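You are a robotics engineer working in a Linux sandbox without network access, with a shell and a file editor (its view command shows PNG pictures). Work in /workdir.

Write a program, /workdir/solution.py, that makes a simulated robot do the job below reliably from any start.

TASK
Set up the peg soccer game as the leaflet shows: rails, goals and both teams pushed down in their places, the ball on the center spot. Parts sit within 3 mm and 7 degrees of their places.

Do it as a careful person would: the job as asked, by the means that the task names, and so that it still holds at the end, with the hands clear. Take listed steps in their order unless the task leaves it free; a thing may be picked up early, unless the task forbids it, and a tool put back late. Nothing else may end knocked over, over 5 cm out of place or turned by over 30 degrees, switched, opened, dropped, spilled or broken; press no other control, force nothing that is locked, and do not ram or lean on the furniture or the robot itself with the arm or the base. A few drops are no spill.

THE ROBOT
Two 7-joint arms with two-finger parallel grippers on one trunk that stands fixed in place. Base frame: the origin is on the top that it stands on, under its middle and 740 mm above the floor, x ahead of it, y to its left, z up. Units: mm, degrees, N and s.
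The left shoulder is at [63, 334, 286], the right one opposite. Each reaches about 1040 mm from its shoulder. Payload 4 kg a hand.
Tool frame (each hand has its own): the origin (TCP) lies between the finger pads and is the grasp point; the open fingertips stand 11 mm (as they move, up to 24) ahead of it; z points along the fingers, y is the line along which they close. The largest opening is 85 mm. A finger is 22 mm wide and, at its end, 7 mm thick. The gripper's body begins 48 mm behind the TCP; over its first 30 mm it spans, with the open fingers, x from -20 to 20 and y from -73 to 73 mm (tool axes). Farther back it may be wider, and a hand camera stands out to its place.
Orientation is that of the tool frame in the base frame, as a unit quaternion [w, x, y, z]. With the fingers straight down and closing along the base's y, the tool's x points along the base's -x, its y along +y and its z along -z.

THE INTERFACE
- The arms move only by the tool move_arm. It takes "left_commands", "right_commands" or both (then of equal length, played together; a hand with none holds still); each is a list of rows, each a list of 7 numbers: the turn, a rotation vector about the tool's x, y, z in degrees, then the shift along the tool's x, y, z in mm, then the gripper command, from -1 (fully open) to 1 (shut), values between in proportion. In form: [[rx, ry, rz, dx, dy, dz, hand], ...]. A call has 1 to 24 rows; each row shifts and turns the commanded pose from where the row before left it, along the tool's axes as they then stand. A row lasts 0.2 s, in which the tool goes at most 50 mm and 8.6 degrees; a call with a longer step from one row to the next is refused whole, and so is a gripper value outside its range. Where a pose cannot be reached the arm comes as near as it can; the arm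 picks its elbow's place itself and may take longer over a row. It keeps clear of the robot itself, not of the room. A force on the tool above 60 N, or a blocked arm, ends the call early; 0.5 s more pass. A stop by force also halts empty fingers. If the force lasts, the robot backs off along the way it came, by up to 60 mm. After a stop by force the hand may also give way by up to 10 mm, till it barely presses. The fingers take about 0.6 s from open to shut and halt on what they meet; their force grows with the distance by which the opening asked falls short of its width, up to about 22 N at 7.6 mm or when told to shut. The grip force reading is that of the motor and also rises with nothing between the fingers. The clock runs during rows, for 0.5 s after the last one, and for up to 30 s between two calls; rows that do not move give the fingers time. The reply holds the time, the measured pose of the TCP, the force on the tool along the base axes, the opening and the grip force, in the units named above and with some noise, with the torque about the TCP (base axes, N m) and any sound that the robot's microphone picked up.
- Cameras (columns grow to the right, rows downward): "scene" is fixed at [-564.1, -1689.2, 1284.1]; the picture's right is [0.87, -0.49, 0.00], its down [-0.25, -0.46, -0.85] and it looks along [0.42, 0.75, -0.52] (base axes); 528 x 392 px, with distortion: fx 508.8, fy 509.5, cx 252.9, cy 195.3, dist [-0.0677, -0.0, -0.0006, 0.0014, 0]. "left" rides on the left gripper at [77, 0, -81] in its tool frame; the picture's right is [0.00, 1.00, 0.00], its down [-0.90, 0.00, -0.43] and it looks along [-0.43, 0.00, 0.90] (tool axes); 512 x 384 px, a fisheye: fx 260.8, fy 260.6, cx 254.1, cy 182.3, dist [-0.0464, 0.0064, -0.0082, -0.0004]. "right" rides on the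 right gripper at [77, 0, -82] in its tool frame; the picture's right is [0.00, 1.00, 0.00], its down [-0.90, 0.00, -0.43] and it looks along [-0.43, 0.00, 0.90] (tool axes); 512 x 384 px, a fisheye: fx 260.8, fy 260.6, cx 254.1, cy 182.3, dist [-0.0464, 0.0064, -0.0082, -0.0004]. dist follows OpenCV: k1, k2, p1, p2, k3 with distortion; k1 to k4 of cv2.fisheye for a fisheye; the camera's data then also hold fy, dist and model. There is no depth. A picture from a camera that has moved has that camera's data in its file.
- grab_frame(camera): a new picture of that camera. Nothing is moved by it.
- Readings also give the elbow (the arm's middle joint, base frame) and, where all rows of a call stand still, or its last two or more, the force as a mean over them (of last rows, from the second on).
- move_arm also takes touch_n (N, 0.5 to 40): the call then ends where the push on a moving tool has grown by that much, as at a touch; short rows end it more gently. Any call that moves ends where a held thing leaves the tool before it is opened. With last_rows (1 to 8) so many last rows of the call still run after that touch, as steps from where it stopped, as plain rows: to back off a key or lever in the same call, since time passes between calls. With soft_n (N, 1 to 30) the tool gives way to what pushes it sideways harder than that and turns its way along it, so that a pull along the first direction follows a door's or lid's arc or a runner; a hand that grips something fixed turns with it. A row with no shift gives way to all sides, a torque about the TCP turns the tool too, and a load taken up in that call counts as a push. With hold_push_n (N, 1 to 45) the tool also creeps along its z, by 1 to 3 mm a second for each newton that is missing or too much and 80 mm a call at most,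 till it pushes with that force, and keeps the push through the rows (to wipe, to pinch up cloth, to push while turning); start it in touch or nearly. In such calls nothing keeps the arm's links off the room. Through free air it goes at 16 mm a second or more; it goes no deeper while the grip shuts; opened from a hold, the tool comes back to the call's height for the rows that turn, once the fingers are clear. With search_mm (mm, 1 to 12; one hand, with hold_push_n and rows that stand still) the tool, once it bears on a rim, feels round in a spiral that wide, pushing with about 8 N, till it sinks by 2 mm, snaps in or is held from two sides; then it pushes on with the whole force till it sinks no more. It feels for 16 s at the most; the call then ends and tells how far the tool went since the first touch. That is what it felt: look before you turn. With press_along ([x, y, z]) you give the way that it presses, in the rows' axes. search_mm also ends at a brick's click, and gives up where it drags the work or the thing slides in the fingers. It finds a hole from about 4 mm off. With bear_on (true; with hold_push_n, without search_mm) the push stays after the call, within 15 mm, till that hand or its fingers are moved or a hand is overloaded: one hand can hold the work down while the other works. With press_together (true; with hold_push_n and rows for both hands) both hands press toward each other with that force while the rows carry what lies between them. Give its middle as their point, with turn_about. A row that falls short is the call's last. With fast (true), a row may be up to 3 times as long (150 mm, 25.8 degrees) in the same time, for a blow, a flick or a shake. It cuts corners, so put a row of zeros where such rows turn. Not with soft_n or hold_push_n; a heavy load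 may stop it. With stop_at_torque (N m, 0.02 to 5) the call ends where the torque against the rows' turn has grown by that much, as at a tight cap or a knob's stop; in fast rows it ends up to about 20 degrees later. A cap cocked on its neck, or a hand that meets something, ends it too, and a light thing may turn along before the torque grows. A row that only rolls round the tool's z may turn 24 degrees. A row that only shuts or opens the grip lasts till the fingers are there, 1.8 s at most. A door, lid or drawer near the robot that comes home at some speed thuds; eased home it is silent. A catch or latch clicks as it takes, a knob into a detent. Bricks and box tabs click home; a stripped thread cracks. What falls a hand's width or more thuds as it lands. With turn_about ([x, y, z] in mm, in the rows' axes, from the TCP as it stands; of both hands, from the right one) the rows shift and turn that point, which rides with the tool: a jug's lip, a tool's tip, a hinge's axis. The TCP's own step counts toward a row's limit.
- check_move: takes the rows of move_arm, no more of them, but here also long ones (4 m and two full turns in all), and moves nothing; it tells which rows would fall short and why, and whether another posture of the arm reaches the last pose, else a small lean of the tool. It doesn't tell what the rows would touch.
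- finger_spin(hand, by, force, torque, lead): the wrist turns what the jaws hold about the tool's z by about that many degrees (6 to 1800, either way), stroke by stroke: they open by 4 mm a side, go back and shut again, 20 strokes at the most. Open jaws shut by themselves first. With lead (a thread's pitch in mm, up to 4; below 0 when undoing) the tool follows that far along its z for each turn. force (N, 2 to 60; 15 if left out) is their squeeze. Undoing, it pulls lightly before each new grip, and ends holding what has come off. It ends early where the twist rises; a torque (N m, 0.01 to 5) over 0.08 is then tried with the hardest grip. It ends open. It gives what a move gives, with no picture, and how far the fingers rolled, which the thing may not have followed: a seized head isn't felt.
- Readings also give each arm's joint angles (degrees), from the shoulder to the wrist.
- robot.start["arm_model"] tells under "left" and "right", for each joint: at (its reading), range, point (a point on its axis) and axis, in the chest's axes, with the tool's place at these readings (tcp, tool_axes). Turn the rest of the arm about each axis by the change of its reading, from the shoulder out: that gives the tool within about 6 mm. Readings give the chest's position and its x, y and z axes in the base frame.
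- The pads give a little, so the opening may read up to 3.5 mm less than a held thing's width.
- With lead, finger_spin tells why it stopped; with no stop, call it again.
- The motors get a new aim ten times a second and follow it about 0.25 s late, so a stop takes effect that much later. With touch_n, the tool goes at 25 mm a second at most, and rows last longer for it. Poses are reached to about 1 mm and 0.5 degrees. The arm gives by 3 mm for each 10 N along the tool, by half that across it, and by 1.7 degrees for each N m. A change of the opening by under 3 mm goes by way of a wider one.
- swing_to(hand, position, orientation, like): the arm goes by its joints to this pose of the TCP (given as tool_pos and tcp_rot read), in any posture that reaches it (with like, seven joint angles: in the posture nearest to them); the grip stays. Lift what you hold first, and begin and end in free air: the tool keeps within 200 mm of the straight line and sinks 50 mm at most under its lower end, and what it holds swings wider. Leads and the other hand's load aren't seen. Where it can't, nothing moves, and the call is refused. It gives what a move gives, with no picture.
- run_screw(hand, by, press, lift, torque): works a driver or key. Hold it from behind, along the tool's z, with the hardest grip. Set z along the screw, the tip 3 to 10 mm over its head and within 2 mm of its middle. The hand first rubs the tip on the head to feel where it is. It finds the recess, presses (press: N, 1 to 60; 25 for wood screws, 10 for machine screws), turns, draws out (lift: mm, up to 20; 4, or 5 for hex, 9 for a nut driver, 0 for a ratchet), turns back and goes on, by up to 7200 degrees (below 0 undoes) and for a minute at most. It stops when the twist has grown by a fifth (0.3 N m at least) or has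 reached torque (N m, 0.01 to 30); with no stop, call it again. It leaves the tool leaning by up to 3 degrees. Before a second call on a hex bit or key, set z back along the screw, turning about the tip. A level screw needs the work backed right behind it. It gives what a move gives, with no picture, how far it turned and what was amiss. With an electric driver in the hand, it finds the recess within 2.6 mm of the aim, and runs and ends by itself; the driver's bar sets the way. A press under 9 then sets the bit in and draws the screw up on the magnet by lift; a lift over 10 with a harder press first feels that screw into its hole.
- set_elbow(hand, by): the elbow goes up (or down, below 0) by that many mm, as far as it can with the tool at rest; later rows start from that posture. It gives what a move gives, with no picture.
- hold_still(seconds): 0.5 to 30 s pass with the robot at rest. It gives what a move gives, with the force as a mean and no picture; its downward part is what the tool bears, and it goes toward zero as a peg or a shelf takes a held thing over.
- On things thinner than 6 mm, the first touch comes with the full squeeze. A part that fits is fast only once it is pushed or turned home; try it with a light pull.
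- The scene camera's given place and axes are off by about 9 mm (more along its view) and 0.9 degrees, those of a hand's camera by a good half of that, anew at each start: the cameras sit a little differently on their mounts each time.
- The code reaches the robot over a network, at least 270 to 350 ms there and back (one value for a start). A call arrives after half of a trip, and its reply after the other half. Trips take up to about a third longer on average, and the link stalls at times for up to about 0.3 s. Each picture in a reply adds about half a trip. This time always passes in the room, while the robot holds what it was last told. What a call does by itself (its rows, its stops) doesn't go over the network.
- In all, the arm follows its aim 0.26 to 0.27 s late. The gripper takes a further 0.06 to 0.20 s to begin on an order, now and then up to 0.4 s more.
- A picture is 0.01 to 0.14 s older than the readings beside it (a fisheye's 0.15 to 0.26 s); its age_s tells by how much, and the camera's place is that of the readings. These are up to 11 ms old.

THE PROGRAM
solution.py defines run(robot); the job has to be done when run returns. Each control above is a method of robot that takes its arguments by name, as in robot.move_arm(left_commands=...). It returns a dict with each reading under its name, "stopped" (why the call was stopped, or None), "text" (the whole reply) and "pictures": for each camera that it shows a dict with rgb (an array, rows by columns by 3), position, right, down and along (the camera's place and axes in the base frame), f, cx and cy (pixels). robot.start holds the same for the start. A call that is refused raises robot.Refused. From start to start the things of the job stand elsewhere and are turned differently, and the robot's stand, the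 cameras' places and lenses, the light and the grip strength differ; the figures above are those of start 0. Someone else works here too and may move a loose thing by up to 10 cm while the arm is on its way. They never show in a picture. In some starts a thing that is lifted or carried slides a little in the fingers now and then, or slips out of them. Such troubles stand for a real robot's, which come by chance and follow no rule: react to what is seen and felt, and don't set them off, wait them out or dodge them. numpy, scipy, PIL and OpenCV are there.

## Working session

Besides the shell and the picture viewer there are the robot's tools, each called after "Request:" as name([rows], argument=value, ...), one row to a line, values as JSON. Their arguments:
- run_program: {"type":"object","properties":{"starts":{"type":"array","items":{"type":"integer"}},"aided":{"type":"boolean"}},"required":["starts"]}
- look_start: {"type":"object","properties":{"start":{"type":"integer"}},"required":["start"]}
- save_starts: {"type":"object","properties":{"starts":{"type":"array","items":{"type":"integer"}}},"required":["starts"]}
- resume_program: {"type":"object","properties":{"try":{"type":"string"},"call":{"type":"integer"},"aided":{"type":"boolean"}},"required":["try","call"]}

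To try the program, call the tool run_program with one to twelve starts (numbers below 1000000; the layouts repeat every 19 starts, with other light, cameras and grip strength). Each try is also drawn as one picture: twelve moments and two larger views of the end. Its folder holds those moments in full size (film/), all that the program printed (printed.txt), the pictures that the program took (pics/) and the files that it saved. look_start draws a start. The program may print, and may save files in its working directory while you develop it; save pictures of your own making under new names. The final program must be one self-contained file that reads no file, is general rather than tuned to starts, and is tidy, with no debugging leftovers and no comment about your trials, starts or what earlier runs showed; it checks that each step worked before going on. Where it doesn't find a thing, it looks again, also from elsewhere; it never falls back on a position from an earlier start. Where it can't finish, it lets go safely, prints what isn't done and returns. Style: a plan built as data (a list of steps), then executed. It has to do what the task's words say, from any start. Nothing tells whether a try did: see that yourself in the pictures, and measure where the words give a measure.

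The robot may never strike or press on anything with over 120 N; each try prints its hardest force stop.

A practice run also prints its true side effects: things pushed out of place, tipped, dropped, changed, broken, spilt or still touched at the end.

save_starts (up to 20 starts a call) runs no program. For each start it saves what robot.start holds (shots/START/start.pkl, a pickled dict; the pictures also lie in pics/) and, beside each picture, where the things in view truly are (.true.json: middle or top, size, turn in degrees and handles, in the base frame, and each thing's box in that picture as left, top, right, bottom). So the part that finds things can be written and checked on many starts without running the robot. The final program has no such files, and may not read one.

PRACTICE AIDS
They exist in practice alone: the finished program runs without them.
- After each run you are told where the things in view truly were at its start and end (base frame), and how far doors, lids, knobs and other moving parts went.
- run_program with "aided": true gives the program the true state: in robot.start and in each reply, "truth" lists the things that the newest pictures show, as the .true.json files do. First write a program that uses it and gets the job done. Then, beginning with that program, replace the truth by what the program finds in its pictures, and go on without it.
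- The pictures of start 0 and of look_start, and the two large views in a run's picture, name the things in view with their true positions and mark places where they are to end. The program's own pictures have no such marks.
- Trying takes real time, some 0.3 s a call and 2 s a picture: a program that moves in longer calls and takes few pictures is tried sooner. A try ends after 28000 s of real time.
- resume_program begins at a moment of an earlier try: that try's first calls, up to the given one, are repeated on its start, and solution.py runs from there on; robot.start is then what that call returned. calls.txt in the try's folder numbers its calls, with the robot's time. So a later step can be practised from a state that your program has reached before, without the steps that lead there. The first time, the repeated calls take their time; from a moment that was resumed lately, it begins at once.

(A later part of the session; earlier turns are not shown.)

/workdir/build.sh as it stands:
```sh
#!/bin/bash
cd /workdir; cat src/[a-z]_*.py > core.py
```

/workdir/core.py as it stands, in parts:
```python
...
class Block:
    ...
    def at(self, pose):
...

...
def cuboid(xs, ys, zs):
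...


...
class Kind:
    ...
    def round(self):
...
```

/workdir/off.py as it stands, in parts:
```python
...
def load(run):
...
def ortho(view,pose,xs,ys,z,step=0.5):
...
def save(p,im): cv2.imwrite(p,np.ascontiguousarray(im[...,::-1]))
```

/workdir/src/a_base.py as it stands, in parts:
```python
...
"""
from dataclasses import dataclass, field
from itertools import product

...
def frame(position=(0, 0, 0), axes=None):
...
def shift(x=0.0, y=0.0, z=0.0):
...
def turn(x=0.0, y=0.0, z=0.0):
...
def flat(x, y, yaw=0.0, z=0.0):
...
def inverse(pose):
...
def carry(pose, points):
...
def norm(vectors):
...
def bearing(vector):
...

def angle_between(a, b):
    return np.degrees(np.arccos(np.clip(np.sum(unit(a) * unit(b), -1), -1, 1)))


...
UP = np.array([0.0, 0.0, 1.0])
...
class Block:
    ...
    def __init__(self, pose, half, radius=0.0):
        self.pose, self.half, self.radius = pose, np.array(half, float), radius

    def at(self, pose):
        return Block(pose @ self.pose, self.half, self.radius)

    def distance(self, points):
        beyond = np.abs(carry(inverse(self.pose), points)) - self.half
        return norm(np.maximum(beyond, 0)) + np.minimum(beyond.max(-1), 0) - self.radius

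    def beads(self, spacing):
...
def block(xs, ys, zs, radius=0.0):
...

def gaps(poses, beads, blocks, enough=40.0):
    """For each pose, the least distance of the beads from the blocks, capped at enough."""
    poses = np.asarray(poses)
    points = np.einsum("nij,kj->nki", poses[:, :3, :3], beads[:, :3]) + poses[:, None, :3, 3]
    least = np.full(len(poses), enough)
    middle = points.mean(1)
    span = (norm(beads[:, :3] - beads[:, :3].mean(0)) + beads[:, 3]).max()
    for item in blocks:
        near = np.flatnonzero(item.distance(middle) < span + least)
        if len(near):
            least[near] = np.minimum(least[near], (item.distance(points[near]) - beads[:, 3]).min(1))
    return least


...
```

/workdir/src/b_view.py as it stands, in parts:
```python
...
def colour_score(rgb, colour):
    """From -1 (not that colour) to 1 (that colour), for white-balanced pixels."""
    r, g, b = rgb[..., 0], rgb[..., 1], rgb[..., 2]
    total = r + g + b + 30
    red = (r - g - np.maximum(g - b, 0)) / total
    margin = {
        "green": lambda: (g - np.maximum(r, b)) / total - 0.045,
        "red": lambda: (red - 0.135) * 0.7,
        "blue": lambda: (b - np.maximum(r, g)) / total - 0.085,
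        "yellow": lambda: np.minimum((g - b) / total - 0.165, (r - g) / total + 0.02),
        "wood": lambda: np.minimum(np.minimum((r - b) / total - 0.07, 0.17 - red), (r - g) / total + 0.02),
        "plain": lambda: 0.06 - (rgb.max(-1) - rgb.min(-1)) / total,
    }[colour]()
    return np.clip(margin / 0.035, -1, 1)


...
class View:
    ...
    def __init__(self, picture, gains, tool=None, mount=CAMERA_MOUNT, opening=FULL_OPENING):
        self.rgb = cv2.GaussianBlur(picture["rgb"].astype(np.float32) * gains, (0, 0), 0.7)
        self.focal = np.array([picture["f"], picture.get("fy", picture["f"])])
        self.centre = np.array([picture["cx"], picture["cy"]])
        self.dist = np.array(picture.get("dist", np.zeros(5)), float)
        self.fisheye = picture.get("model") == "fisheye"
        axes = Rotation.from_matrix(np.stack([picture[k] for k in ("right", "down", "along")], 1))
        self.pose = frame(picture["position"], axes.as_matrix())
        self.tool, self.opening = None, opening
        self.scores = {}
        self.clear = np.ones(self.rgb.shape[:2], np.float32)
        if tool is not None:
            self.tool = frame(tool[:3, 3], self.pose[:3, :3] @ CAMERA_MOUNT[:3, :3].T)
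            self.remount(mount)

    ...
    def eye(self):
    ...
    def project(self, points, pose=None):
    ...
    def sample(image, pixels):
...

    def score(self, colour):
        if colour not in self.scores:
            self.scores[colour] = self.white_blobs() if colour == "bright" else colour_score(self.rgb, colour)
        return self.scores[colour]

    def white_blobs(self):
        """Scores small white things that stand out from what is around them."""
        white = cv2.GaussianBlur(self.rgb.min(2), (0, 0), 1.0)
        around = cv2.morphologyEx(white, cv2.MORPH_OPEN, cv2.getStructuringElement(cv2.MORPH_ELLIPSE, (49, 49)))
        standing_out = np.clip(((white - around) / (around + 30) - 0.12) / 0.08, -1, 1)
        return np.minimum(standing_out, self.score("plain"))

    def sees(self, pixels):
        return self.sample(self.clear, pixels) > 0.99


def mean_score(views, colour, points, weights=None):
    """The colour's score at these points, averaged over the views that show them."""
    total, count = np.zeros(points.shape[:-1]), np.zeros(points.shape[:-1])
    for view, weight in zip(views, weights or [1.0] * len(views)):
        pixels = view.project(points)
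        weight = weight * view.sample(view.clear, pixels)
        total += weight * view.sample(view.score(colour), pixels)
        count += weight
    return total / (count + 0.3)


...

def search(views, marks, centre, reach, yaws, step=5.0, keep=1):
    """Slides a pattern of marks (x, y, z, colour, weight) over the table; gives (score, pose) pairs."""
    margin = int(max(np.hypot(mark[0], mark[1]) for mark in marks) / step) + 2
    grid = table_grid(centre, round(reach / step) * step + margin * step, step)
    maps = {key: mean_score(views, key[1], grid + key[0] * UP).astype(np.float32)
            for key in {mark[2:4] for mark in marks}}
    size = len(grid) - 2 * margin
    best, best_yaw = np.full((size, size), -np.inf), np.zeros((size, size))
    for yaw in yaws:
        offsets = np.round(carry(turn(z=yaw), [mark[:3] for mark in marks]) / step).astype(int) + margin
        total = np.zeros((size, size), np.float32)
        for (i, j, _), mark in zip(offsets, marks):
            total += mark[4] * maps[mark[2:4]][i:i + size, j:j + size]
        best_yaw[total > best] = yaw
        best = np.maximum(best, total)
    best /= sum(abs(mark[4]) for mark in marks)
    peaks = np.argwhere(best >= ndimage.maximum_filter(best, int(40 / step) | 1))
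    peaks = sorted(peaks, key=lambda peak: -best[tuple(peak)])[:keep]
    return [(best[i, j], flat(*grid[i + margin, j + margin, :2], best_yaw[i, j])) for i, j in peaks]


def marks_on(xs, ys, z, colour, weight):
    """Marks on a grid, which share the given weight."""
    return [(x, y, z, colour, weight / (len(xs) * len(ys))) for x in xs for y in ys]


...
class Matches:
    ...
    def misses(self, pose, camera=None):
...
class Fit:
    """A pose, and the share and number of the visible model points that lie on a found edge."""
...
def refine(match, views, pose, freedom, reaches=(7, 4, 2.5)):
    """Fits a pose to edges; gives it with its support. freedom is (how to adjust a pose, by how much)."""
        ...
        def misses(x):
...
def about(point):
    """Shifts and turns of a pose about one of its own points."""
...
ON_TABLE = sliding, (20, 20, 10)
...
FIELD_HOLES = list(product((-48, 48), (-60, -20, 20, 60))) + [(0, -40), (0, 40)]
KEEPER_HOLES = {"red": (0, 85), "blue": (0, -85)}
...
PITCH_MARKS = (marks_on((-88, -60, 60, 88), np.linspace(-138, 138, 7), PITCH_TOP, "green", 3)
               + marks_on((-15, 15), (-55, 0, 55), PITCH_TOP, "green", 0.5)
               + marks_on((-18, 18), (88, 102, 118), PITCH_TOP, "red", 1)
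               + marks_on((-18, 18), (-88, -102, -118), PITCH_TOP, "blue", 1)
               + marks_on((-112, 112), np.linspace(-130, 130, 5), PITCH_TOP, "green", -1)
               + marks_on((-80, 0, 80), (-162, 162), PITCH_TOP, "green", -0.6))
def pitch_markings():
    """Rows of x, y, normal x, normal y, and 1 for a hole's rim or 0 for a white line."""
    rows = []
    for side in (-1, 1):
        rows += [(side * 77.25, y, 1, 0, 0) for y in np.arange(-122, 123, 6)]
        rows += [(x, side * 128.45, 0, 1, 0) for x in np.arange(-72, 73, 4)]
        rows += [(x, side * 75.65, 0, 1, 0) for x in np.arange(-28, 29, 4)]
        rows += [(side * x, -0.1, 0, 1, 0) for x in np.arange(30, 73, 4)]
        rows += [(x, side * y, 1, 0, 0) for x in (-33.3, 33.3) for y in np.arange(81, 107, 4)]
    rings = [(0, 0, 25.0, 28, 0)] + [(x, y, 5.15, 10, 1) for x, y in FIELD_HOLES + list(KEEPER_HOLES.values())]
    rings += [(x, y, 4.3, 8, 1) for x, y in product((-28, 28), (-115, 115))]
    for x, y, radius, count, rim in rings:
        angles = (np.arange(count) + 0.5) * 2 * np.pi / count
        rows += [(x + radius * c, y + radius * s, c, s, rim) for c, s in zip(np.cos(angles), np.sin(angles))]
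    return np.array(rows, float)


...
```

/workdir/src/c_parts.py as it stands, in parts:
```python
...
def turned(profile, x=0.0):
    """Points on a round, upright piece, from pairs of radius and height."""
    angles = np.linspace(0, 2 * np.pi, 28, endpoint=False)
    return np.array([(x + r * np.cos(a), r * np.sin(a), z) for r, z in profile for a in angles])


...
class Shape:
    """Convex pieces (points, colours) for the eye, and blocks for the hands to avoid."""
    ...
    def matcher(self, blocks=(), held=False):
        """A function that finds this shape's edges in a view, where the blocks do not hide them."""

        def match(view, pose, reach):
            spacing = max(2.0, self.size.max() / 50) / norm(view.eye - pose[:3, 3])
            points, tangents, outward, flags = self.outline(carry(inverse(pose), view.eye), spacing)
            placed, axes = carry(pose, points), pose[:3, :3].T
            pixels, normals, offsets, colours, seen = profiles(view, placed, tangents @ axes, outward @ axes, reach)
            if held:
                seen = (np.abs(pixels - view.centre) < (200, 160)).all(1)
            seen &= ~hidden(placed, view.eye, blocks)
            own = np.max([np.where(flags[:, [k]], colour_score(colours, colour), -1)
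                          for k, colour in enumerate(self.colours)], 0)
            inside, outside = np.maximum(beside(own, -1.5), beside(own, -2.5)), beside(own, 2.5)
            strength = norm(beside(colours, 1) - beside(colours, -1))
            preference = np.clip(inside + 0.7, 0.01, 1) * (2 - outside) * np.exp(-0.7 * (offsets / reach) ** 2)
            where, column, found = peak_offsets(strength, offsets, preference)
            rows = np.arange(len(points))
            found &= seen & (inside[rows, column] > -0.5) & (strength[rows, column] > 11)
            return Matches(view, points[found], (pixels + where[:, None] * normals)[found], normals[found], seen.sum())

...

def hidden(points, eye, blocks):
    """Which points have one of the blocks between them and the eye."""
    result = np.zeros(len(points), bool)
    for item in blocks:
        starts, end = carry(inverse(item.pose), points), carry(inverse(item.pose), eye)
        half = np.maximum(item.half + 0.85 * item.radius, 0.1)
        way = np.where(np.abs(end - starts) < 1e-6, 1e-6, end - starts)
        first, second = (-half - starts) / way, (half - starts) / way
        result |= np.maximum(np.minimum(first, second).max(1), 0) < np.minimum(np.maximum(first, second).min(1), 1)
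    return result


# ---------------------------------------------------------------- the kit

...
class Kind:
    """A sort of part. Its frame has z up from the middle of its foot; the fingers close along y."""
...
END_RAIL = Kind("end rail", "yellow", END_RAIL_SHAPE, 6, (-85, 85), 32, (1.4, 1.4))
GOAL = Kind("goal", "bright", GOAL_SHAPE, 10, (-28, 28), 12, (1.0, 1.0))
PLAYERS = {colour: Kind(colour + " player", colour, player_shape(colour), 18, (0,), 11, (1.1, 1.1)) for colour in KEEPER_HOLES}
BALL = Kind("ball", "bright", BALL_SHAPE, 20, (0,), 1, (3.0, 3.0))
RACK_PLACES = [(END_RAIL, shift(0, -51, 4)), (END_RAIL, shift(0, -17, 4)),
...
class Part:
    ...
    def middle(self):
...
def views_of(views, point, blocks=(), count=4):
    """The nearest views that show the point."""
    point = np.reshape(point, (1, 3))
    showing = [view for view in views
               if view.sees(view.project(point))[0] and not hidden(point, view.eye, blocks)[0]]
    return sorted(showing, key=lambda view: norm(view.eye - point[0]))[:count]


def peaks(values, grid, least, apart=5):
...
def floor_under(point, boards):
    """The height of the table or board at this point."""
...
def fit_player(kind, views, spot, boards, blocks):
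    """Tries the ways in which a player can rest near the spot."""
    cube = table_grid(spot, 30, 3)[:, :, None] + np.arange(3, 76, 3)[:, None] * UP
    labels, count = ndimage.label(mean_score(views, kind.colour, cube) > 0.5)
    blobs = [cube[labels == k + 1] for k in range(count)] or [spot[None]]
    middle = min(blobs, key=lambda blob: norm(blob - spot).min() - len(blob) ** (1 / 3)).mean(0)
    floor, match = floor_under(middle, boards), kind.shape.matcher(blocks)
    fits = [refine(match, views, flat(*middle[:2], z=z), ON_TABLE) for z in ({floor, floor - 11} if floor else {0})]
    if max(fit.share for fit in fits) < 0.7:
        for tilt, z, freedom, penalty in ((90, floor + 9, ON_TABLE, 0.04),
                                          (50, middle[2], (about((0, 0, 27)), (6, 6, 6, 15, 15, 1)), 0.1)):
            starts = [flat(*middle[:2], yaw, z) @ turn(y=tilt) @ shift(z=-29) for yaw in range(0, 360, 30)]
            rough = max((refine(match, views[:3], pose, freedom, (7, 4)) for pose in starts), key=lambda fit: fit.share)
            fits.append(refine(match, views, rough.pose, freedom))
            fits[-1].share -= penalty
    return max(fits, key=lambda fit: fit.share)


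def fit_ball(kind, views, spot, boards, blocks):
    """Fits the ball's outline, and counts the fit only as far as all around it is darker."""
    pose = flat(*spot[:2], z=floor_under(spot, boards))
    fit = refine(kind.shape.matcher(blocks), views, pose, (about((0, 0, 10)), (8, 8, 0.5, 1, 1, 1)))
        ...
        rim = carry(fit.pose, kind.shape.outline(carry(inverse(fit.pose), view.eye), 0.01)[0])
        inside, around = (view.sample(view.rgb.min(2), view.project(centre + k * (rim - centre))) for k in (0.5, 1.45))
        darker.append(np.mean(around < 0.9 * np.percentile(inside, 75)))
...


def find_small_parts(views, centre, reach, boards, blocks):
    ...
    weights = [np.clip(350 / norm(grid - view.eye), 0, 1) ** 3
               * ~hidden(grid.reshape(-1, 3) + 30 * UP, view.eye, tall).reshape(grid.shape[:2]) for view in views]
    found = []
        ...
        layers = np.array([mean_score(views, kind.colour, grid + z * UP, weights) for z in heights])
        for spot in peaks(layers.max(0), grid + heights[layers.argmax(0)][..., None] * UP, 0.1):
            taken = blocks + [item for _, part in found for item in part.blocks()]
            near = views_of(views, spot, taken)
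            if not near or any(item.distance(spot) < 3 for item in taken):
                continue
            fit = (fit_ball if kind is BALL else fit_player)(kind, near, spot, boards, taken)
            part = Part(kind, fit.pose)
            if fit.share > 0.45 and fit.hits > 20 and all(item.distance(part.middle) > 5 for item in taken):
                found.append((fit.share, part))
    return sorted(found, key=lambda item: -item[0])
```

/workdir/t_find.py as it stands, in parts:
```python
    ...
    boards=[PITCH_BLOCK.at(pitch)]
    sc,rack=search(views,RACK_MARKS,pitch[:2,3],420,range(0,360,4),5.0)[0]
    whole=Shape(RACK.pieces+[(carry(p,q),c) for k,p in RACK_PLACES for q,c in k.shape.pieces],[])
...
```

View /workdir/v/m2.png

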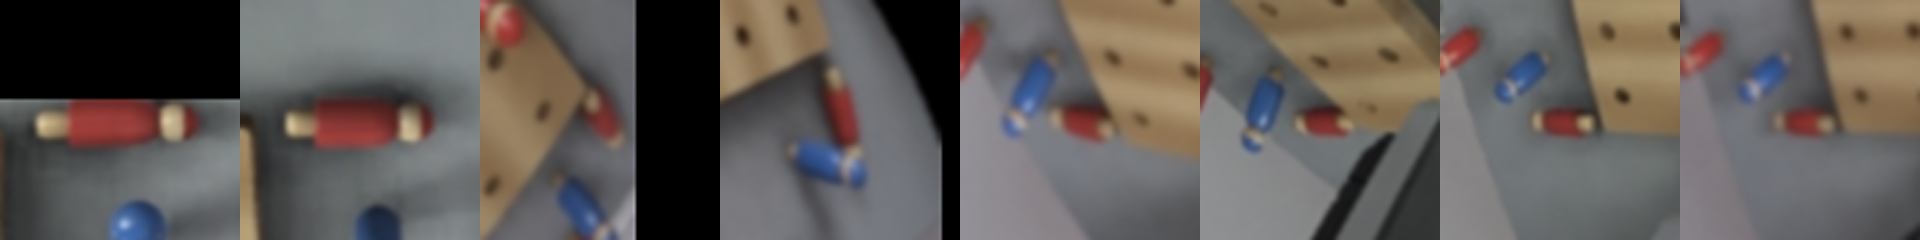

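```bash
cd /workdir; python3 - <<'E'
p='/workdir/src/a_base.py'; s=open(p).read()
s=s.replace('''        self.pose, self.half, self.radius = pose, np.array(half, float), radius
''','''        self.pose, self.half, self.radius = pose, np.array(half, float), radius

    def local(self, points):
        """The points' x, y and z along the block's axes."""
        return np.moveaxis((points - self.pose[:3, 3]) @ self.pose[:3, :3], -1, 0)
''')
s=s.replace('''        beyond = np.abs(carry(inverse(self.pose), points)) - self.half
        return norm(np.maximum(beyond, 0)) + np.minimum(beyond.max(-1), 0) - self.radius
''','''        beyond = [np.abs(along) - half for along, half in zip(self.local(points), self.half)]
        outside = np.sqrt(sum(np.maximum(b, 0) ** 2 for b in beyond))
        return outside + np.minimum(reduce(np.maximum, beyond), 0) - self.radius

    def hides(self, points, eye, margin=0.0):
        """Which points have the block between them and the eye."""
        enter, leave = 0.0, 1.0
        for start, end, half in zip(self.local(points), self.local(eye), self.half + 0.85 * self.radius + margin):
            way = end - start + 1e-7
            first, second = (-half - start) / way, (half - start) / way
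            enter, leave = np.maximum(enter, np.minimum(first, second)), np.minimum(leave, np.maximum(first, second))
        return enter < leave
''')
s=s.replace("from itertools import product","from functools import reduce\nfrom itertools import product").replace("dataclass, field","dataclass")
s=s.replace('''def gaps(poses''','''def hidden(points, eye, blocks):
    return reduce(np.logical_or, [item.hides(points, eye) for item in blocks], np.zeros(points.shape[:-1], bool))


def gaps(poses''')
open(p,'w').write(s)
p='/workdir/src/b_view.py'; s=open(p).read()
s=s.replace("(rgb.max(-1) - rgb.min(-1)) / total","(np.maximum(np.maximum(r, g), b) - np.minimum(np.minimum(r, g), b)) / total")
s=s.replace("cv2.getStructuringElement(cv2.MORPH_ELLIPSE, (49, 49))","np.ones((45, 45), np.uint8)")
open(p,'w').write(s)
p='/workdir/src/c_parts.py'; s=open(p).read()
a=s.index('def hidden(points'); b=s.index('# ---------------------------------------------------------------- the kit')
s=s[:a]+s[b:]
s=s.replace('''        def match(view, pose, reach):
            spacing''','''        in_front = {}

        def match(view, pose, reach):
            if view not in in_front:
                in_front[view] = [item for item in blocks
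                                  if item.hides(carry(pose, self.middle), view.eye, norm(self.size) / 2 + 15)]
            spacing''').replace("hidden(placed, view.eye, blocks)","hidden(placed, view.eye, in_front[view])").replace('them."""\n\n        in_front','them."""\n        in_front')
s=s.replace('''    point = np.reshape(point, (1, 3))
    showing = [view for view in views
               if view.sees(view.project(point))[0] and not hidden(point, view.eye, blocks)[0]]
    return sorted(showing, key=lambda view: norm(view.eye - point[0]))[:count]''','''    nearest = sorted(views, key=lambda view: norm(view.eye - point))
    showing = (view for view in nearest if view.sees(view.project(point)) and not hidden(point, view.eye, blocks))
    return list(islice(showing, count))''')
s=s.replace('''    middle = min(blobs, key=lambda blob: norm(blob - spot).min() - len(blob) ** (1 / 3)).mean(0)
    floor, match = floor_under(middle, boards), kind.shape.matcher(blocks)
    fits = [refine(match, views, flat(*middle[:2], z=z), ON_TABLE) for z in ({floor, floor - 11} if floor else {0})]
    if max(fit.share for fit in fits) < 0.7:
        for tilt, z, freedom, penalty in ((90, floor + 9, ON_TABLE, 0.04),
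                                          (50, middle[2], (about((0, 0, 27)), (6, 6, 6, 15, 15, 1)), 0.1)):
            starts = [flat(*middle[:2], yaw, z) @ turn(y=tilt) @ shift(z=-29) for yaw in range(0, 360, 30)]
''','''    blob = min(blobs, key=lambda points: norm(points - spot).min() - len(points) ** (1 / 3))
    floor, match = floor_under(blob.mean(0), boards), kind.shape.matcher(blocks)

    def resting(height, tilt=0, yaw=0):
        x, y, _ = np.average(blob, 0, 1 / (1 + (blob[:, 2] - height) ** 4 / 200))
        return flat(x, y, yaw, height) @ turn(y=tilt) @ shift(z=-25)

    fits = [refine(match, views, resting(z + 25), ON_TABLE) for z in ((floor, floor - 11) if floor else (0,))]
    if max(fit.share for fit in fits) < 0.68:
        for tilt, height, freedom, penalty in ((90, floor + 9, ON_TABLE, 0.02),
                                               (50, floor + 19, (about((0, 0, 27)), (6, 6, 6, 15, 15, 1)), 0.08)):
            starts = [resting(height, tilt, yaw) for yaw in range(0, 360, 30)]
''')
s=s.replace("~hidden(grid.reshape(-1, 3) + 30 * UP, view.eye, tall).reshape(grid.shape[:2]) for","~hidden(grid + 30 * UP, view.eye, tall) for")
open(p,'w').write(s)
p='/workdir/src/a_base.py'; s=open(p).read()
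s=s.replace("from itertools import product","from itertools import islice, product")
open(p,'w').write(s)
E
./build.sh; python3 t_find.py runs/010_start{1,2,5,6,8};  python3 -m cProfile -s cumtime t_find.py runs/010_start9 | head -30 | cut -c1-150
```

```text
runs/010_start1 rack 0.77 0.68 [-0.61 -0.12] 0.1 | stand 0.82 0.73 [ 364.87 -234.75] 0.1 | goals [0.64 0.85 0.1  0.18] 2.1 30.2s
    9 bal 0.85; red 0.83 e1.3; blu 0.79; red 0.77; red 0.76; red 0.75; blu 0.74; blu 0.72; blu 0.63 t90/90
runs/010_start2 rack 0.72 0.70 [0.26 0.96] -0.1 | stand 0.82 0.64 [ 364.77 -234.42] -0.1 | goals [0.73 0.81 0.08 0.12] 2.1 30.0s
    9 red 0.84; red 0.79 e1.3; bal 0.78; blu 0.74; blu 0.73; red 0.73 e1.6; red 0.72 t52/52; blu 0.71 e1.3; blu 0.70 e1.6
runs/010_start5 rack 0.76 0.65 [-0.02  0.13] 0.2 | stand 0.80 0.73 [ 365.58 -234.37] 0.1 | goals [0.79 0.96 0.07 0.23] 2.0 28.2s
    9 red 0.87; bal 0.87; red 0.83 e1.3; blu 0.78; red 0.77; blu 0.73; blu 0.70 e1.4; blu 0.70; red 0.62 t90/90
runs/010_start6 rack 0.68 0.73 [-0.22 -0.62] 0.5 | stand 0.83 0.69 [ 365.74 -234.54] 0.2 | goals [0.76 0.86 0.04 0.18] 2.0 23.8s
    8 red 0.86 e1.4; red 0.84; blu 0.77 e1.2; red 0.74; blu 0.73; red 0.72; blu 0.70; blu 0.58 t51/52
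runs/010_start8 rack 0.83 0.64 [-0.45 -1.  ] 0.4 | stand 0.78 0.67 [ 365.  -235.3] 0.1 | goals [0.72 0.9  0.08 0.2 ] 2.1 33.2s
    9 bal 0.92; red 0.82; red 0.77; red 0.76; red 0.71; blu 0.70; blu 0.63; blu 0.59; blu 0.59
runs/010_start9 rack 0.66 0.81 [-0.72 -0.26] 0.4 | stand 0.69 0.66 [ 315.92 -585.16] 0.3 | goals [0.65 0.79 0.11 0.09] 2.3 37.5s
    9 red 0.81; red 0.80; red 0.80; bal 0.71; blu 0.71 e1.6; red 0.71; blu 0.68 e1.9; blu 0.65 e1.5; blu 0.62 e1.4
         5883638 function calls (5866996 primitive calls) in 41.751 seconds

   Ordered by: cumulative time

   ncalls  tottime  percall  cumtime  percall filename:lineno(function)
    401/1    0.012    0.000   41.756   41.756 {built-in method builtins.exec}
        1    0.002    0.002   41.756   41.756 t_find.py:1(<module>)
        1    0.087    0.087   37.468   37.468 core.py:731(find_small_parts)
      101    0.029    0.000   23.566    0.233 core.py:718(fit_ball)
      167    0.038    0.000   17.710    0.106 core.py:418(refine)
     2004    0.693    0.000   15.680    0.008 core.py:574(match)
    64097   12.538    0.000   12.538    0.000 {method 'reduce' of 'numpy.ufunc' objects}
      975    0.062    0.000   11.983    0.012 core.py:725(<genexpr>)
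     7472    0.025    0.000   11.905    0.002 {method 'min' of 'numpy.ndarray' objects}
     7472    0.013    0.000   11.880    0.002 _methods.py:45(_amin)
    43640    3.735    0.000    7.916    0.000 core.py:123(hides)
     2329    1.641    0.001    7.492    0.003 core.py:548(outline)
        8    0.008    0.001    6.154    0.769 core.py:695(fit_player)
     2653    0.090    0.000    5.870    0.002 core.py:150(hidden)
      130    0.003    0.000    4.496    0.035 core.py:676(views_of)
      538    0.011    0.000    4.444    0.008 core.py:679(<genexpr>)
    92263    1.264    0.000    4.404    0.000 core.py:111(local)
   123604    1.208    0.000    4.332    0.000 numeric.py:1482(moveaxis)
3321/2841    0.007    0.000    4.064    0.001 {built-in method builtins.max}
       52    0.001    0.000    4.055    0.078 core.py:712(<genexpr>)
       57    0.008    0.000    3.404    0.060 __init__.py:1(<module>)
    18294    3.137    0.000    3.137    0.000 core.py:270(project)
       19    0.088    0.005    3.010    0.158 core.py:310(mean_score)
```

```bash
cd /workdir; python3 - <<'E'
p='/workdir/src/a_base.py'; s=open(p).read()
s=s.replace('''        return np.moveaxis((points - self.pose[:3, 3]) @ self.pose[:3, :3], -1, 0)
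''','''        points = (points - self.pose[:3, 3]) @ self.pose[:3, :3]
        return points[..., 0], points[..., 1], points[..., 2]
''')
open(p,'w').write(s)
p='/workdir/src/b_view.py'; s=open(p).read()
s=s.replace('''        self.focal =''','''        self.white = reduce(np.minimum, cv2.split(self.rgb))
        self.focal =''').replace("cv2.GaussianBlur(self.rgb.min(2), (0, 0), 1.0)","cv2.GaussianBlur(self.white, (0, 0), 1.0)")
open(p,'w').write(s)
p='/workdir/src/c_parts.py'; s=open(p).read()
s=s.replace("view.rgb.min(2)","view.white")
s=s.replace('''        for spot in peaks(''','''        if kind is BALL:
            ring = np.abs(norm(np.moveaxis(np.mgrid[-6:7, -6:7], 0, -1)) - 5.5) < 0.5
            layers -= np.maximum(ndimage.percentile_filter(layers, 90, footprint=ring[None]) + 0.3, 0)
        for spot in peaks(''')
s=s.replace('''            near = views_of(views, spot, taken)
            if not near or any(item.distance(spot) < 3 for item in taken):
                continue
''','''            near = [] if any(item.distance(spot) < 3 for item in taken) else views_of(views, spot + 6 * UP, taken)
            if not near:
                continue
''')
s=s.replace('''            part = Part(kind, fit.pose)
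''','''            part = Part(kind, fit.pose)
            if DEBUG: print(kind.name, spot, fit.share, fit.hits, part.middle, len(near))
''')
open(p,'w').write(s)
E
echo "DEBUG=True" > src/z_dbg.py; ./build.sh; python3 t_find.py runs/010_start{6,9}; echo "DEBUG=False" > src/z_dbg.py
```

```text
red player [497.42  66.82   9.  ] 0.8411214953271028 180 [498.56  66.77  27.15] 4
red player [221.42 -29.18   9.  ] 0.8613861386138614 174 [222.55 -29.29  27.15] 4
red player [ 445.42 -345.18   30.  ] 0.725 145 [ 444.59 -344.91   27.15] 4
red player [ 237.42 -329.18   48.  ] 0.7379912663755459 169 [ 237.92 -328.04   27.15] 4
blue player [ 181.42 -129.18   48.  ] 0.695067264573991 155 [ 184.38 -128.52   27.15] 4
blue player [ 449.42 -173.18    9.  ] 0.5830434782608696 122 [ 449.28 -166.52   19.57] 4
blue player [ 437.42 -385.18   30.  ] 0.7288135593220338 172 [ 435.91 -385.27   27.15] 4
blue player [ 293.42 -321.18   48.  ] 0.6167664670658682 103 [ 291.88 -320.83   27.15] 4
ball [ 141.42 -505.18   10.  ] 0.0703125 9 [ 137.93 -510.89   10.03] 1
ball [ 437.42 -365.18   10.  ] 0.08256442530371727 29 [ 441.03 -367.31   11.25] 4
ball [529.42 282.82  10.  ] 0.06237101582205915 17 [521.09 279.28  10.25] 4
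runs/010_start6 rack 0.68 0.73 [-0.22 -0.62] 0.5 | stand 0.83 0.69 [ 365.74 -234.54] 0.2 | goals [0.76 0.86 0.04 0.18] 2.3 8.1s
    8 red 0.86 e1.4; red 0.84; red 0.74; blu 0.73; red 0.72; blu 0.70; blu 0.62; blu 0.58 t51/52
red player [ 167.33 -459.05   30.  ] 0.8144796380090498 180 [ 166.96 -461.33   27.15] 4
red player [ 447.33 -331.05    9.  ] 0.8048780487804879 165 [ 449.11 -333.72   27.15] 4
red player [ 283.33 -691.05   48.  ] 0.7062146892655368 125 [ 282.06 -691.99   27.15] 4
red player [ 243.33 -667.05    9.  ] 0.8045977011494253 140 [ 240.84 -666.83   27.15] 4
blue player [ 139.33 -523.05   30.  ] 0.6237113402061856 121 [ 139.96 -524.43   27.15] 4
blue player [  99.33 -575.05   30.  ] 0.70995670995671 164 [  98.68 -575.42   27.15] 4
blue player [  55.33 -615.05    9.  ] 0.6548223350253807 129 [  56.35 -614.45   27.15] 4
blue player [ 551.33 -631.05    9.  ] 0.6839378238341969 132 [ 548.74 -630.11   27.15] 4
ball [ 691.33 -635.05   27.  ] 0.11310855263157893 13 [ 691.48 -634.35   10.07] 2
ball [ 595.33 -775.05   27.  ] 0.02070796460176991 26 [ 602.66 -772.88    9.04] 4
runs/010_start9 rack 0.66 0.81 [-0.72 -0.26] 0.4 | stand 0.69 0.66 [ 315.92 -585.16] 0.3 | goals [0.65 0.79 0.11 0.09] 2.2 8.5s
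    8 red 0.81; red 0.80; red 0.80; blu 0.71 e1.6; red 0.71; blu 0.68 e1.9; blu 0.65 e1.5; blu 0.62 e1.4
```

```bash
cd /workdir; python3 - <<'E'
p='/workdir/src/b_view.py'; s=open(p).read()
a=s.index('    def score(self, colour)'); b=s.index('    def sees(self')
s=s[:a]+'''    def score(self, colour, points, pixels):
        if colour == "white spot":
            return self.white_spot(pixels, 10 * self.focal[0] / norm(points - self.eye))
        if colour not in self.scores:
            self.scores[colour] = colour_score(self.rgb, colour)
        return self.sample(self.scores[colour], pixels)

    def white_spot(self, pixels, radius):
        """From -1 to 1: whether there is a white spot of this radius, with darker things round it."""
        ring = carry_round(8)[:, None, :] * radius.reshape(-1, 1)
        inside, around = (np.sort(self.sample(self.white, pixels.reshape(-1, 2) + k * ring), 0) for k in (0.4, 1.5))
        return np.clip(((inside[3] - around[-2]) / (around[-2] + 30) - 0.05) / 0.1, -1, 1).reshape(radius.shape)

'''+s[b:]
s=s.replace("view.sample(view.score(colour), pixels)","view.score(colour, points, pixels)").replace("carry_round(8)","circle(8)")
s=s.replace('''        angles = (np.arange(count) + 0.5) * 2 * np.pi / count
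        rows += [(x + radius * c, y + radius * s, c, s, rim) for c, s in zip(np.cos(angles), np.sin(angles))]''','''        rows += [(x + radius * c, y + radius * s, c, s, rim) for c, s in circle(count)]''')
open(p,'w').write(s)
p='/workdir/src/a_base.py'; s=open(p).read()
s=s.replace('''def angle_between''','''def circle(count):
    angles = (np.arange(count) + 0.5) * 2 * np.pi / count
    return np.c_[np.cos(angles), np.sin(angles)]


def angle_between''')
open(p,'w').write(s)
p='/workdir/src/c_parts.py'; s=open(p).read()
a=s.index('        if kind is BALL:\n            ring'); b=s.index('        for spot in peaks(')
s=s[:a]+s[b:]
s=s.replace('Kind("ball", "bright"','Kind("ball", "white spot"').replace('Kind("goal", "bright"','Kind("goal", "plain"')
s=s.replace('''    angles = np.linspace(0, 2 * np.pi, 28, endpoint=False)
    return np.array([(x + r * np.cos(a), r * np.sin(a), z) for r, z in profile for a in angles])''','''    return np.array([(x + r * c, r * s, z) for r, z in profile for c, s in circle(28)])''')
s=s.replace("grid + heights[layers.argmax(0)][..., None] * UP, 0.1)","grid + heights[layers.argmax(0)][..., None] * UP, -0.1 if kind is BALL else 0.1)")
open(p,'w').write(s)
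E
echo "DEBUG=True" > src/z_dbg.py; ./build.sh; python3 t_find.py runs/009_start0 runs/010_start* | grep -E "^ball|^runs" | cut -c1-110; echo "DEBUG=False" > src/z_dbg.py
```

```text
ball [ 432.99 -309.34   10.  ] 0.8347107438016529 101 [ 431.91 -305.93    9.79] 4
ball [328.99 210.66  27.  ] 0.0 0 [328.99 210.66  26.  ] 4
ball [532.99 -89.34  10.  ] 0.3860777348777349 21 [541.1  -91.32   9.7 ] 4
ball [364.99 210.66  27.  ] 0.0 0 [364.99 210.66  26.  ] 4
ball [280.99 210.66  27.  ] 0.0 0 [280.99 210.66  26.  ] 4
ball [384.99 210.66  27.  ] 0.0 0 [384.99 210.66  26.  ] 4
ball [ 532.99 -121.34   10.  ] 0.3948660197148172 21 [ 541.4  -124.06    9.78] 4
ball [-11.01 334.66  27.  ] 0.04659498207885305 13 [-10.96 343.29  10.07] 1
runs/009_start0 rack 0.77 0.71 [ 0.26 -0.17] -0.4 | stand 0.85 0.65 [ 365.14 -234.73] -0.1 | goals [0.77 0.85 
ball [ 220.87 -128.92   10.  ] 0.8521739130434782 98 [ 221.   -132.72   10.13] 4
ball [360.87 199.08  27.  ] 0.0 0 [360.87 199.08  26.  ] 4
ball [ 532.87 -104.92   10.  ] 0.3785154305624689 23 [ 540.53 -106.94    9.68] 4
ball [308.87 191.08  27.  ] 0.0 0 [308.87 191.08  26.  ] 4
ball [532.87 -76.92  10.  ] 0.29296533192637086 23 [539.58 -76.97  10.09] 4
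ball [ 532.87 -128.92   10.  ] 0.4306815317070909 26 [ 541.09 -132.02    9.67] 4
ball [392.87 203.08  27.  ] 0.0 0 [392.87 203.08  26.  ] 4
ball [408.87 203.08  27.  ] 0.0 0 [408.87 203.08  26.  ] 4
ball [336.87 195.08  27.  ] 0.0 0 [336.87 195.08  26.  ] 4
ball [  16.87 -396.92   27.  ] 0.19444444444444442 14 [  17.02 -404.33   10.02] 1
runs/010_start1 rack 0.77 0.68 [-0.61 -0.12] 0.1 | stand 0.82 0.73 [ 364.87 -234.75] 0.1 | goals [0.63 0.85 0.
ball [ 412.65 -236.8    27.  ] 0.78125 100 [ 412.6  -238.15   26.14] 4
ball [288.65 219.2   27.  ] 0.0 0 [288.65 219.2   26.  ] 4
ball [328.65 215.2   27.  ] 0.0 0 [328.65 215.2   26.  ] 4
ball [244.65 223.2   27.  ] 0.0 0 [244.65 223.2   26.  ] 4
ball [240.65 255.2   27.  ] 0.0 0 [240.65 255.2   26.  ] 4
ball [ -7.35 335.2   27.  ] 0.21043771043771045 15 [  4.48 320.65   9.84] 1
ball [356.65 211.2   27.  ] 0.0 0 [356.65 211.2   26.  ] 4
ball [488.65 -12.8   10.  ] 0.14483355199349446 26 [483.88 -12.89  10.55] 4
runs/010_start2 rack 0.72 0.70 [0.26 0.96] -0.1 | stand 0.82 0.64 [ 364.77 -234.42] -0.1 | goals [0.72 0.81 0.
ball [ 184.72 -296.85   10.  ] 0.7666666666666667 92 [ 184.67 -299.63    9.33] 4
ball [-11.28 307.15  10.  ] 0.5371900826446281 13 [ -7.62 305.89   9.95] 1
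ball [ 28.72 283.15  27.  ] 0.0 0 [ 22.41 303.52  10.15] 1
ball [ 532.72 -100.85   10.  ] 0.3837207279492994 22 [ 540.57 -101.29    9.77] 4
ball [ 532.72 -136.85   10.  ] 0.3559478848813524 22 [ 540.78 -140.31    9.93] 4
ball [312.72 215.15  27.  ] 0.0 0 [312.72 215.15  26.  ] 4
ball [348.72 219.15  27.  ] 0.0 0 [348.72 219.15  26.  ] 4
ball [332.72 255.15  27.  ] 0.0 0 [332.72 255.15  26.  ] 4
ball [364.72 223.15  27.  ] 0.0 0 [364.72 223.15  26.  ] 4
ball [532.72  79.15  10.  ] 0.3085129504037388 25 [540.74  78.88  10.1 ] 4
runs/010_start4 rack 0.77 0.71 [-0.01 -0.19] 0.4 | stand 0.77 0.85 [ 365.4  -235.15] -0.0 | goals [0.8  0.86 0
ball [241.31 -96.87  10.  ] 0.875 112 [243.14 -98.87   9.87] 4
ball [ 533.31 -100.87   10.  ] 0.43252878074306644 25 [ 541.41 -103.47    9.92] 4
ball [533.31 -80.87  10.  ] 0.3311782013080714 21 [541.35 -81.83   9.82] 4
ball [309.31 211.13  27.  ] 0.0 0 [309.31 211.13  26.  ] 4
ball [365.31 207.13  27.  ] 0.0 0 [365.31 207.13  26.  ] 4
runs/010_start5 rack 0.76 0.65 [-0.02  0.13] 0.2 | stand 0.80 0.73 [ 365.58 -234.37] 0.1 | goals [0.78 0.96 0.
ball [ 493.42 -173.18   10.  ] 0.7398373983739838 91 [ 494.41 -175.75   10.4 ] 4
ball [533.42 -97.18  10.  ] 0.42967785190999475 23 [541.25 -98.88   9.84] 4
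ball [ 533.42 -129.18   10.  ] 0.35089258233302556 25 [ 541.82 -130.31    9.74] 4
ball [353.42 226.82  27.  ] 0.0 0 [353.42 226.82  26.  ] 4
ball [-22.58 326.82  10.  ] 0.023809523809523808 7 [-22.7  319.24   9.95] 1
ball [-14.58 302.82  10.  ] 0.09862012987012987 11 [ -5.04 307.42  10.22] 2
ball [325.42 226.82  27.  ] 0.0 0 [325.42 226.82  26.  ] 4
runs/010_start6 rack 0.68 0.73 [-0.22 -0.62] 0.5 | stand 0.83 0.69 [ 365.74 -234.54] 0.2 | goals [0.77 0.86 0.
ball [ 293.16 -172.92   10.  ] 0.9918032786885246 121 [ 293.5  -174.09   10.43] 4
ball [ 29.16 279.08  27.  ] 0.027047332832456795 4 [ 22.06 299.31  10.16] 1
ball [533.16 -96.92  10.  ] 0.391133514739229 23 [541.01 -98.03   9.85] 4
ball [-10.84 303.08  10.  ] 0.27385424492862515 9 [ -8.15 304.15  10.  ] 1
ball [ 533.16 -128.92   10.  ] 0.4111050984476777 26 [ 541.37 -130.65    9.87] 4
ball [ 533.16 -112.92   10.  ] 0.3769685990338164 26 [ 541.23 -114.29    9.94] 4
ball [293.16 219.08  27.  ] 0.0 0 [293.16 219.08  26.  ] 4
ball [349.16 215.08  27.  ] 0.0 0 [349.16 215.08  26.  ] 4
ball [405.16 211.08  27.  ] 0.0 0 [405.16 211.08  26.  ] 4
runs/010_start7 rack 0.74 0.76 [-0.46 -0.12] 0.5 | stand 0.78 0.79 [ 365.41 -234.65] 0.2 | goals [0.85 0.87 0.
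ball [ 376.74 -297.3    10.  ] 0.9270833333333334 89 [ 376.91 -294.74   10.08] 4
ball [388.74 186.7   27.  ] 0.0 0 [388.74 186.7   26.  ] 4
ball [352.74 190.7   27.  ] 0.0 0 [352.74 190.7   26.  ] 4
ball [300.74 186.7   27.  ] 0.0 0 [300.74 186.7   26.  ] 4
ball [532.74 -97.3   10.  ] 0.4083982277121374 23 [540.72 -98.79   9.75] 4
ball [-15.26 334.7   27.  ] 0.09956192751891678 10 [-12.92 332.66   9.99] 1
ball [ 532.74 -129.3    10.  ] 0.43446232942533153 27 [ 541.16 -129.9     9.68] 4
ball [ 532.74 -117.3    10.  ] 0.35720930232558146 24 [ 541.06 -117.86    9.75] 4
ball [224.74 266.7   27.  ] 0.16644893567970495 24 [222.73 272.24  10.01] 4
runs/010_start8 rack 0.83 0.64 [-0.45 -1.  ] 0.4 | stand 0.78 0.67 [ 365.  -235.3] 0.1 | goals [0.71 0.89 0.08
ball [ 167.33 -403.05   10.  ] 0.7441860465116279 96 [ 168.27 -405.35    9.81] 4
ball [-40.67 -51.05  27.  ] 0.029515938606847692 2 [-48.37 -49.29  10.07] 1
ball [ 695.33 -643.05   10.  ] 0.08544921875 7 [ 701.26 -641.11   10.02] 2
ball [ 483.33 -435.05   10.  ] 0.3684807256235827 26 [ 490.68 -435.61    9.87] 4
ball [ 483.33 -479.05   10.  ] 0.34272665292361876 21 [ 491.06 -482.35    9.97] 4
runs/010_start9 rack 0.66 0.81 [-0.72 -0.26] 0.4 | stand 0.69 0.66 [ 315.92 -585.16] 0.3 | goals [0.64 0.79 0.
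```

```bash
cd /workdir; python3 - <<'E'
from off import *
views,extra,log=load('runs/009_start0')
def sheet(x0,lean=30): return shift(x0,-5,0)@turn(y=lean-90)   # x up the sheet, y left, z toward robot
P=carry(sheet(535),(45,-97,0))
vs=views_of(views,P,count=8)
for x0 in (530,532,533,534,535,536,538,540):
    ims=[ortho(v,sheet(x0),(15,85),(-160,-30),0).astype(float).mean(2) for v in vs]
    ms=[v.sees(v.project(carry(sheet(x0),np.array([[15,-160,0],[85,-160,0],[15,-30,0],[85,-30,0.]])))).all() for v in vs]
    ims=[i for i,m in zip(ims,ms) if m]
    C=np.corrcoef([i.ravel() for i in ims]); print(x0,len(ims),C.mean().round(4))
ims=[np.rot90(ortho(v,sheet(534),(-10,110),(-220,0),0,0.33)) for v in vs[:4]]
for v in vs[:4]: print(v.eye)
save('v/m1.png',np.vstack([np.hstack(ims[:2]),np.hstack(ims[2:])]))
E
```

```text
530 3 0.9694
532 4 0.8594
533 4 0.7994
534 4 0.7484
535 4 0.704
536 4 0.6662
538 4 0.6119
540 4 0.5774
[365.4  -25.51 239.45]
[354.38  11.23 240.55]
[364.82  34.58 240.51]
[ 607.35 -309.91  279.14]
```

View /workdir/v/m1.png

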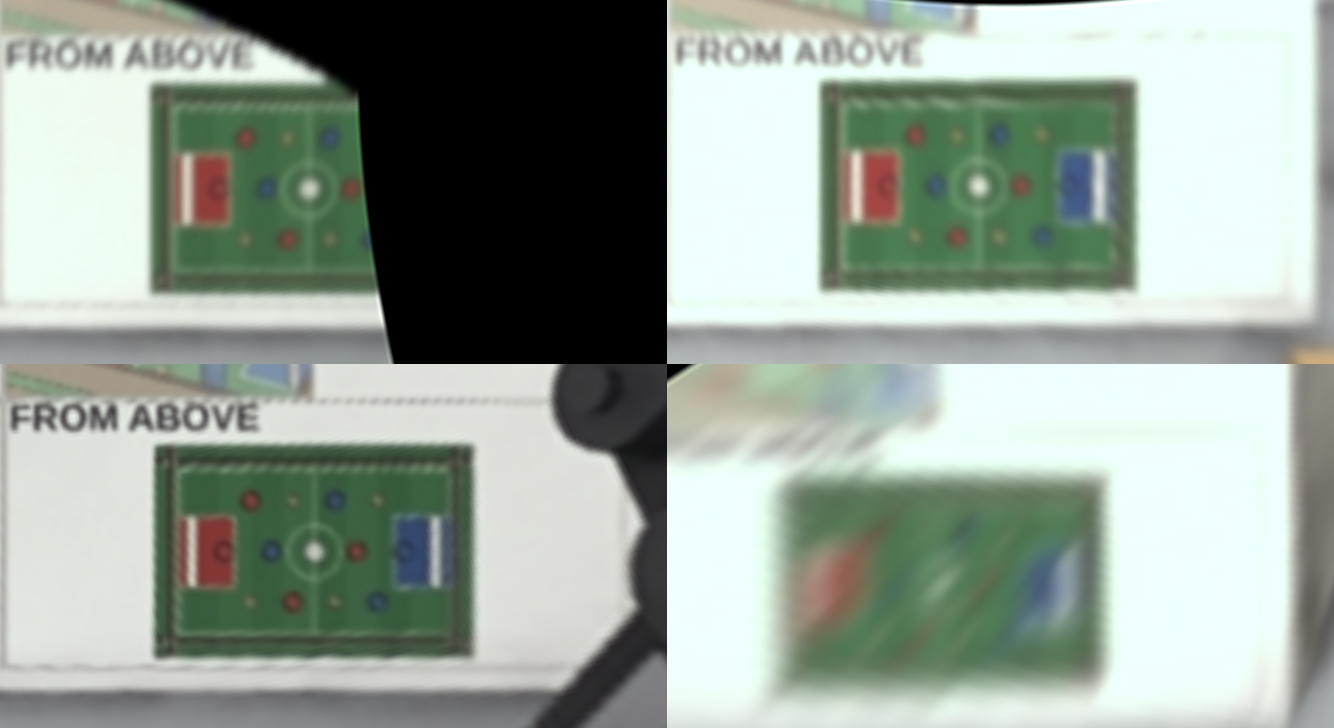

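```bash
cd /workdir; cat >> src/c_parts.py <<'E'


# ---------------------------------------------------------------- the leaflet

SHEET = turn(y=-60)
DIAGRAM_ON_SHEET = SHEET @ shift(48, -100)
DIAGRAM_SCALE = 0.347
LEAFLET_BLOCKS = [block((0, 308), (-212, 212), (-6, 0)).at(SHEET), block((0, 150), (-212, 212), (-60, 0)).at(SHEET),
                  block((150, 195), (-212, 212), (0, 265)), block((60, 195), (-212, 212), (0, 100))]
WALL_BLOCKS = [block((200, 900), (-2000, 2000), (0, 2000)), block((150, 200), (120, 2000), (330, 450))]


def on_diagram(x, y):
    """Where a point of the pitch is drawn in the view from above, in the leaflet's frame."""
    return carry(DIAGRAM_ON_SHEET, (DIAGRAM_SCALE * x, DIAGRAM_SCALE * y, 0))


def find_leaflet(views, pitch):
    """Finds the leaflet by its view from above; gives the Fit."""
    centre = on_diagram(0, 0) * (1, 1, 0)
    marks = [(*(on_diagram(x, y) - centre).round(1), colour, weight) for x, y, _, colour, weight in PITCH_MARKS]
    pose = search(views, marks, pitch[:2, 3] + (200, -60), 200, range(-20, 21, 4), 3.0)[1] @ shift(*-centre)
    corners = np.array([on_diagram(x, y) for x, y in product((-100, 100), (-150, 150))])
    diagram = Shape([(corners, ["green"])], [])
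    return refine(diagram.matcher(), views_of(views, carry(pose, on_diagram(0, 0)), count=5), pose, ON_TABLE)


def read_line_up(views, leaflet):
    """The holes of each team, goalkeeper first, as the view from above shows them; None if unclear."""
    views = views_of(views, carry(leaflet, on_diagram(0, 0)), count=3)
    dots = np.array([[on_diagram(*(hole + 4 * way)) for way in circle(6)] for hole in np.array(FIELD_HOLES)])
    colours = np.mean([view.sample(view.rgb, view.project(carry(leaflet, dots))) for view in views], (0, 2))
    line_up = {}
    for team, channel in (("red", 0), ("blue", 2)):
        shares = colours[:, channel] / colours.sum(1)
        order = np.argsort(-shares)
        if shares[order[2]] - shares[order[3]] < 0.04:
            return None
        line_up[team] = [KEEPER_HOLES[team]] + [FIELD_HOLES[k] for k in sorted(order[:3])]
    return line_up
E
python3 - <<'E'
p='/workdir/src/b_view.py'; s=open(p).read()
s=s.replace('''def search(views, marks, centre, reach, yaws, step=5.0, keep=1):
    """Slides a pattern of marks (x, y, z, colour, weight) over the table; gives (score, pose) pairs."""''','''def search(views, marks, centre, reach, yaws, step=5.0):
    """Slides a pattern of marks (x, y, z, colour, weight) over the table; gives the best score and pose."""''')
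a=s.index("    best /= sum(abs(mark[4])"); b=s.index('def marks_on')
s=s[:a]+'''    i, j = np.unravel_index(ndimage.uniform_filter(best, 3).argmax(), best.shape)
    return best[i, j] / sum(abs(mark[4]) for mark in marks), flat(*grid[i + margin, j + margin, :2], best_yaw[i, j])


'''+s[b:]
open(p,'w').write(s)
s=open('/workdir/t_find.py').read().replace(",5.0)[0]",",5.0)"); open('/workdir/t_find.py','w').write(s)
E
./build.sh; cat > t_leaf.py <<'E'
from off import *
import sys,time
for run in sys.argv[1:]:
    views,extra,log=load(run); pitch=extra['pitch']; t=time.time()
    f=find_leaflet(views,pitch); print(run,f.pose[:2,3]-pitch[:2,3],round(bearing(f.pose[:3,0]),1),round(f.share,2),f.hits,read_line_up(views,f.pose),round(time.time()-t,1))
    vs = views_of(views, carry(f.pose, on_diagram(0, 0)), count=3)
    dots = np.array([[on_diagram(*(hole + 4 * way)) for way in circle(6)] for hole in np.array(FIELD_HOLES)])
    colours = np.mean([view.sample(view.rgb, view.project(carry(f.pose, dots))) for view in vs], (0, 2))
    print('    ',*[np.sort(colours[:,k]/colours.sum(1))[::-1][:5] for k in (0,2)])
E
python3 t_leaf.py runs/009_start0 runs/010_start{1,5,8,9}
```

```text
runs/009_start0 [169.34  -2.46] -0.1 0.62 413 {'red': [(0, 85), (-48, 20), (48, 60), (0, -40)], 'blue': [(0, -85), (-48, -60), (48, -20), (0, 40)]} 2.7
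     [0.44 0.43 0.43 0.32 0.32] [0.4  0.39 0.39 0.28 0.28]
runs/010_start1 [169.24  -1.46] -0.2 0.64 368 {'red': [(0, 85), (-48, 20), (48, 60), (0, -40)], 'blue': [(0, -85), (-48, -60), (48, -20), (0, 40)]} 2.7
     [0.42 0.41 0.41 0.32 0.32] [0.39 0.39 0.38 0.28 0.28]
runs/010_start5 [169.94  -1.95] -0.3 0.69 474 {'red': [(0, 85), (-48, 20), (48, 60), (0, -40)], 'blue': [(0, -85), (-48, -60), (48, -20), (0, 40)]} 2.5
     [0.45 0.44 0.44 0.33 0.33] [0.4  0.4  0.39 0.27 0.27]
runs/010_start8 [169.65  -1.69] -0.3 0.72 482 {'red': [(0, 85), (-48, 20), (48, 60), (0, -40)], 'blue': [(0, -85), (-48, -60), (48, -20), (0, 40)]} 2.5
     [0.46 0.45 0.45 0.33 0.33] [0.4  0.39 0.39 0.27 0.27]
runs/010_start9 [168.99  -3.37] 0.2 0.79 441 {'red': [(0, 85), (-48, 20), (48, 60), (0, -40)], 'blue': [(0, -85), (-48, -60), (48, -20), (0, 40)]} 2.6
     [0.36 0.35 0.35 0.3  0.29] [0.35 0.35 0.35 0.29 0.29]
```

```bash
cd /workdir; cat > t_leaf2.py <<'E'
from off import *
import sys
for run in sys.argv[1:]:
    views,extra,log=load(run); pitch=extra['pitch']
    f=find_leaflet(views,pitch); D=f.pose@DIAGRAM_ON_SHEET
    vs=views_of(views,D[:3,3],count=6); best=[]
    for sc in (0.34,0.344,0.347,0.35,0.354):
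        sh=Shape([(cuboid((-100*sc,100*sc),(-150*sc,150*sc),(0,)),['green'])],[])
        g=refine(sh.matcher(),vs,D,(about((0,0,0)),(9,9,9,2,2,2))); 
        m=[sh.matcher()(v,g.pose,2.5) for v in vs]; e=np.concatenate([k.misses(g.pose) for k in m]); best.append((np.median(np.abs(e)),sc,g))
    e,sc,g=min(best,key=lambda b:b[0]); c=g.pose[:3,3]
    print(run,sc,round(e,2),round(g.share,2),'up',round(c[2]/np.cos(np.radians(30)),1),'foot',round(c[0]-c[2]*np.tan(np.radians(30))-pitch[0,3],1),'y',round(c[1]-pitch[1,3],1),g.pose[:3,2])
E
python3 t_leaf2.py runs/009_start0 runs/010_start{1,5,8,9}
```

```text
runs/009_start0 0.344 0.21 0.9 up 51.3 foot 164.7 y -101.0 [-0.87  0.    0.49]
runs/010_start1 0.34 0.23 0.94 up 51.7 foot 164.0 y -99.8 [-0.87  0.    0.5 ]
runs/010_start5 0.344 0.18 0.93 up 51.8 foot 164.0 y -100.3 [-0.87 -0.    0.49]
runs/010_start8 0.344 0.19 0.89 up 51.2 foot 164.8 y -100.6 [-0.87  0.    0.49]
runs/010_start9 0.344 0.2 0.92 up 51.3 foot 165.1 y -99.6 [-0.87 -0.01  0.5 ]
```

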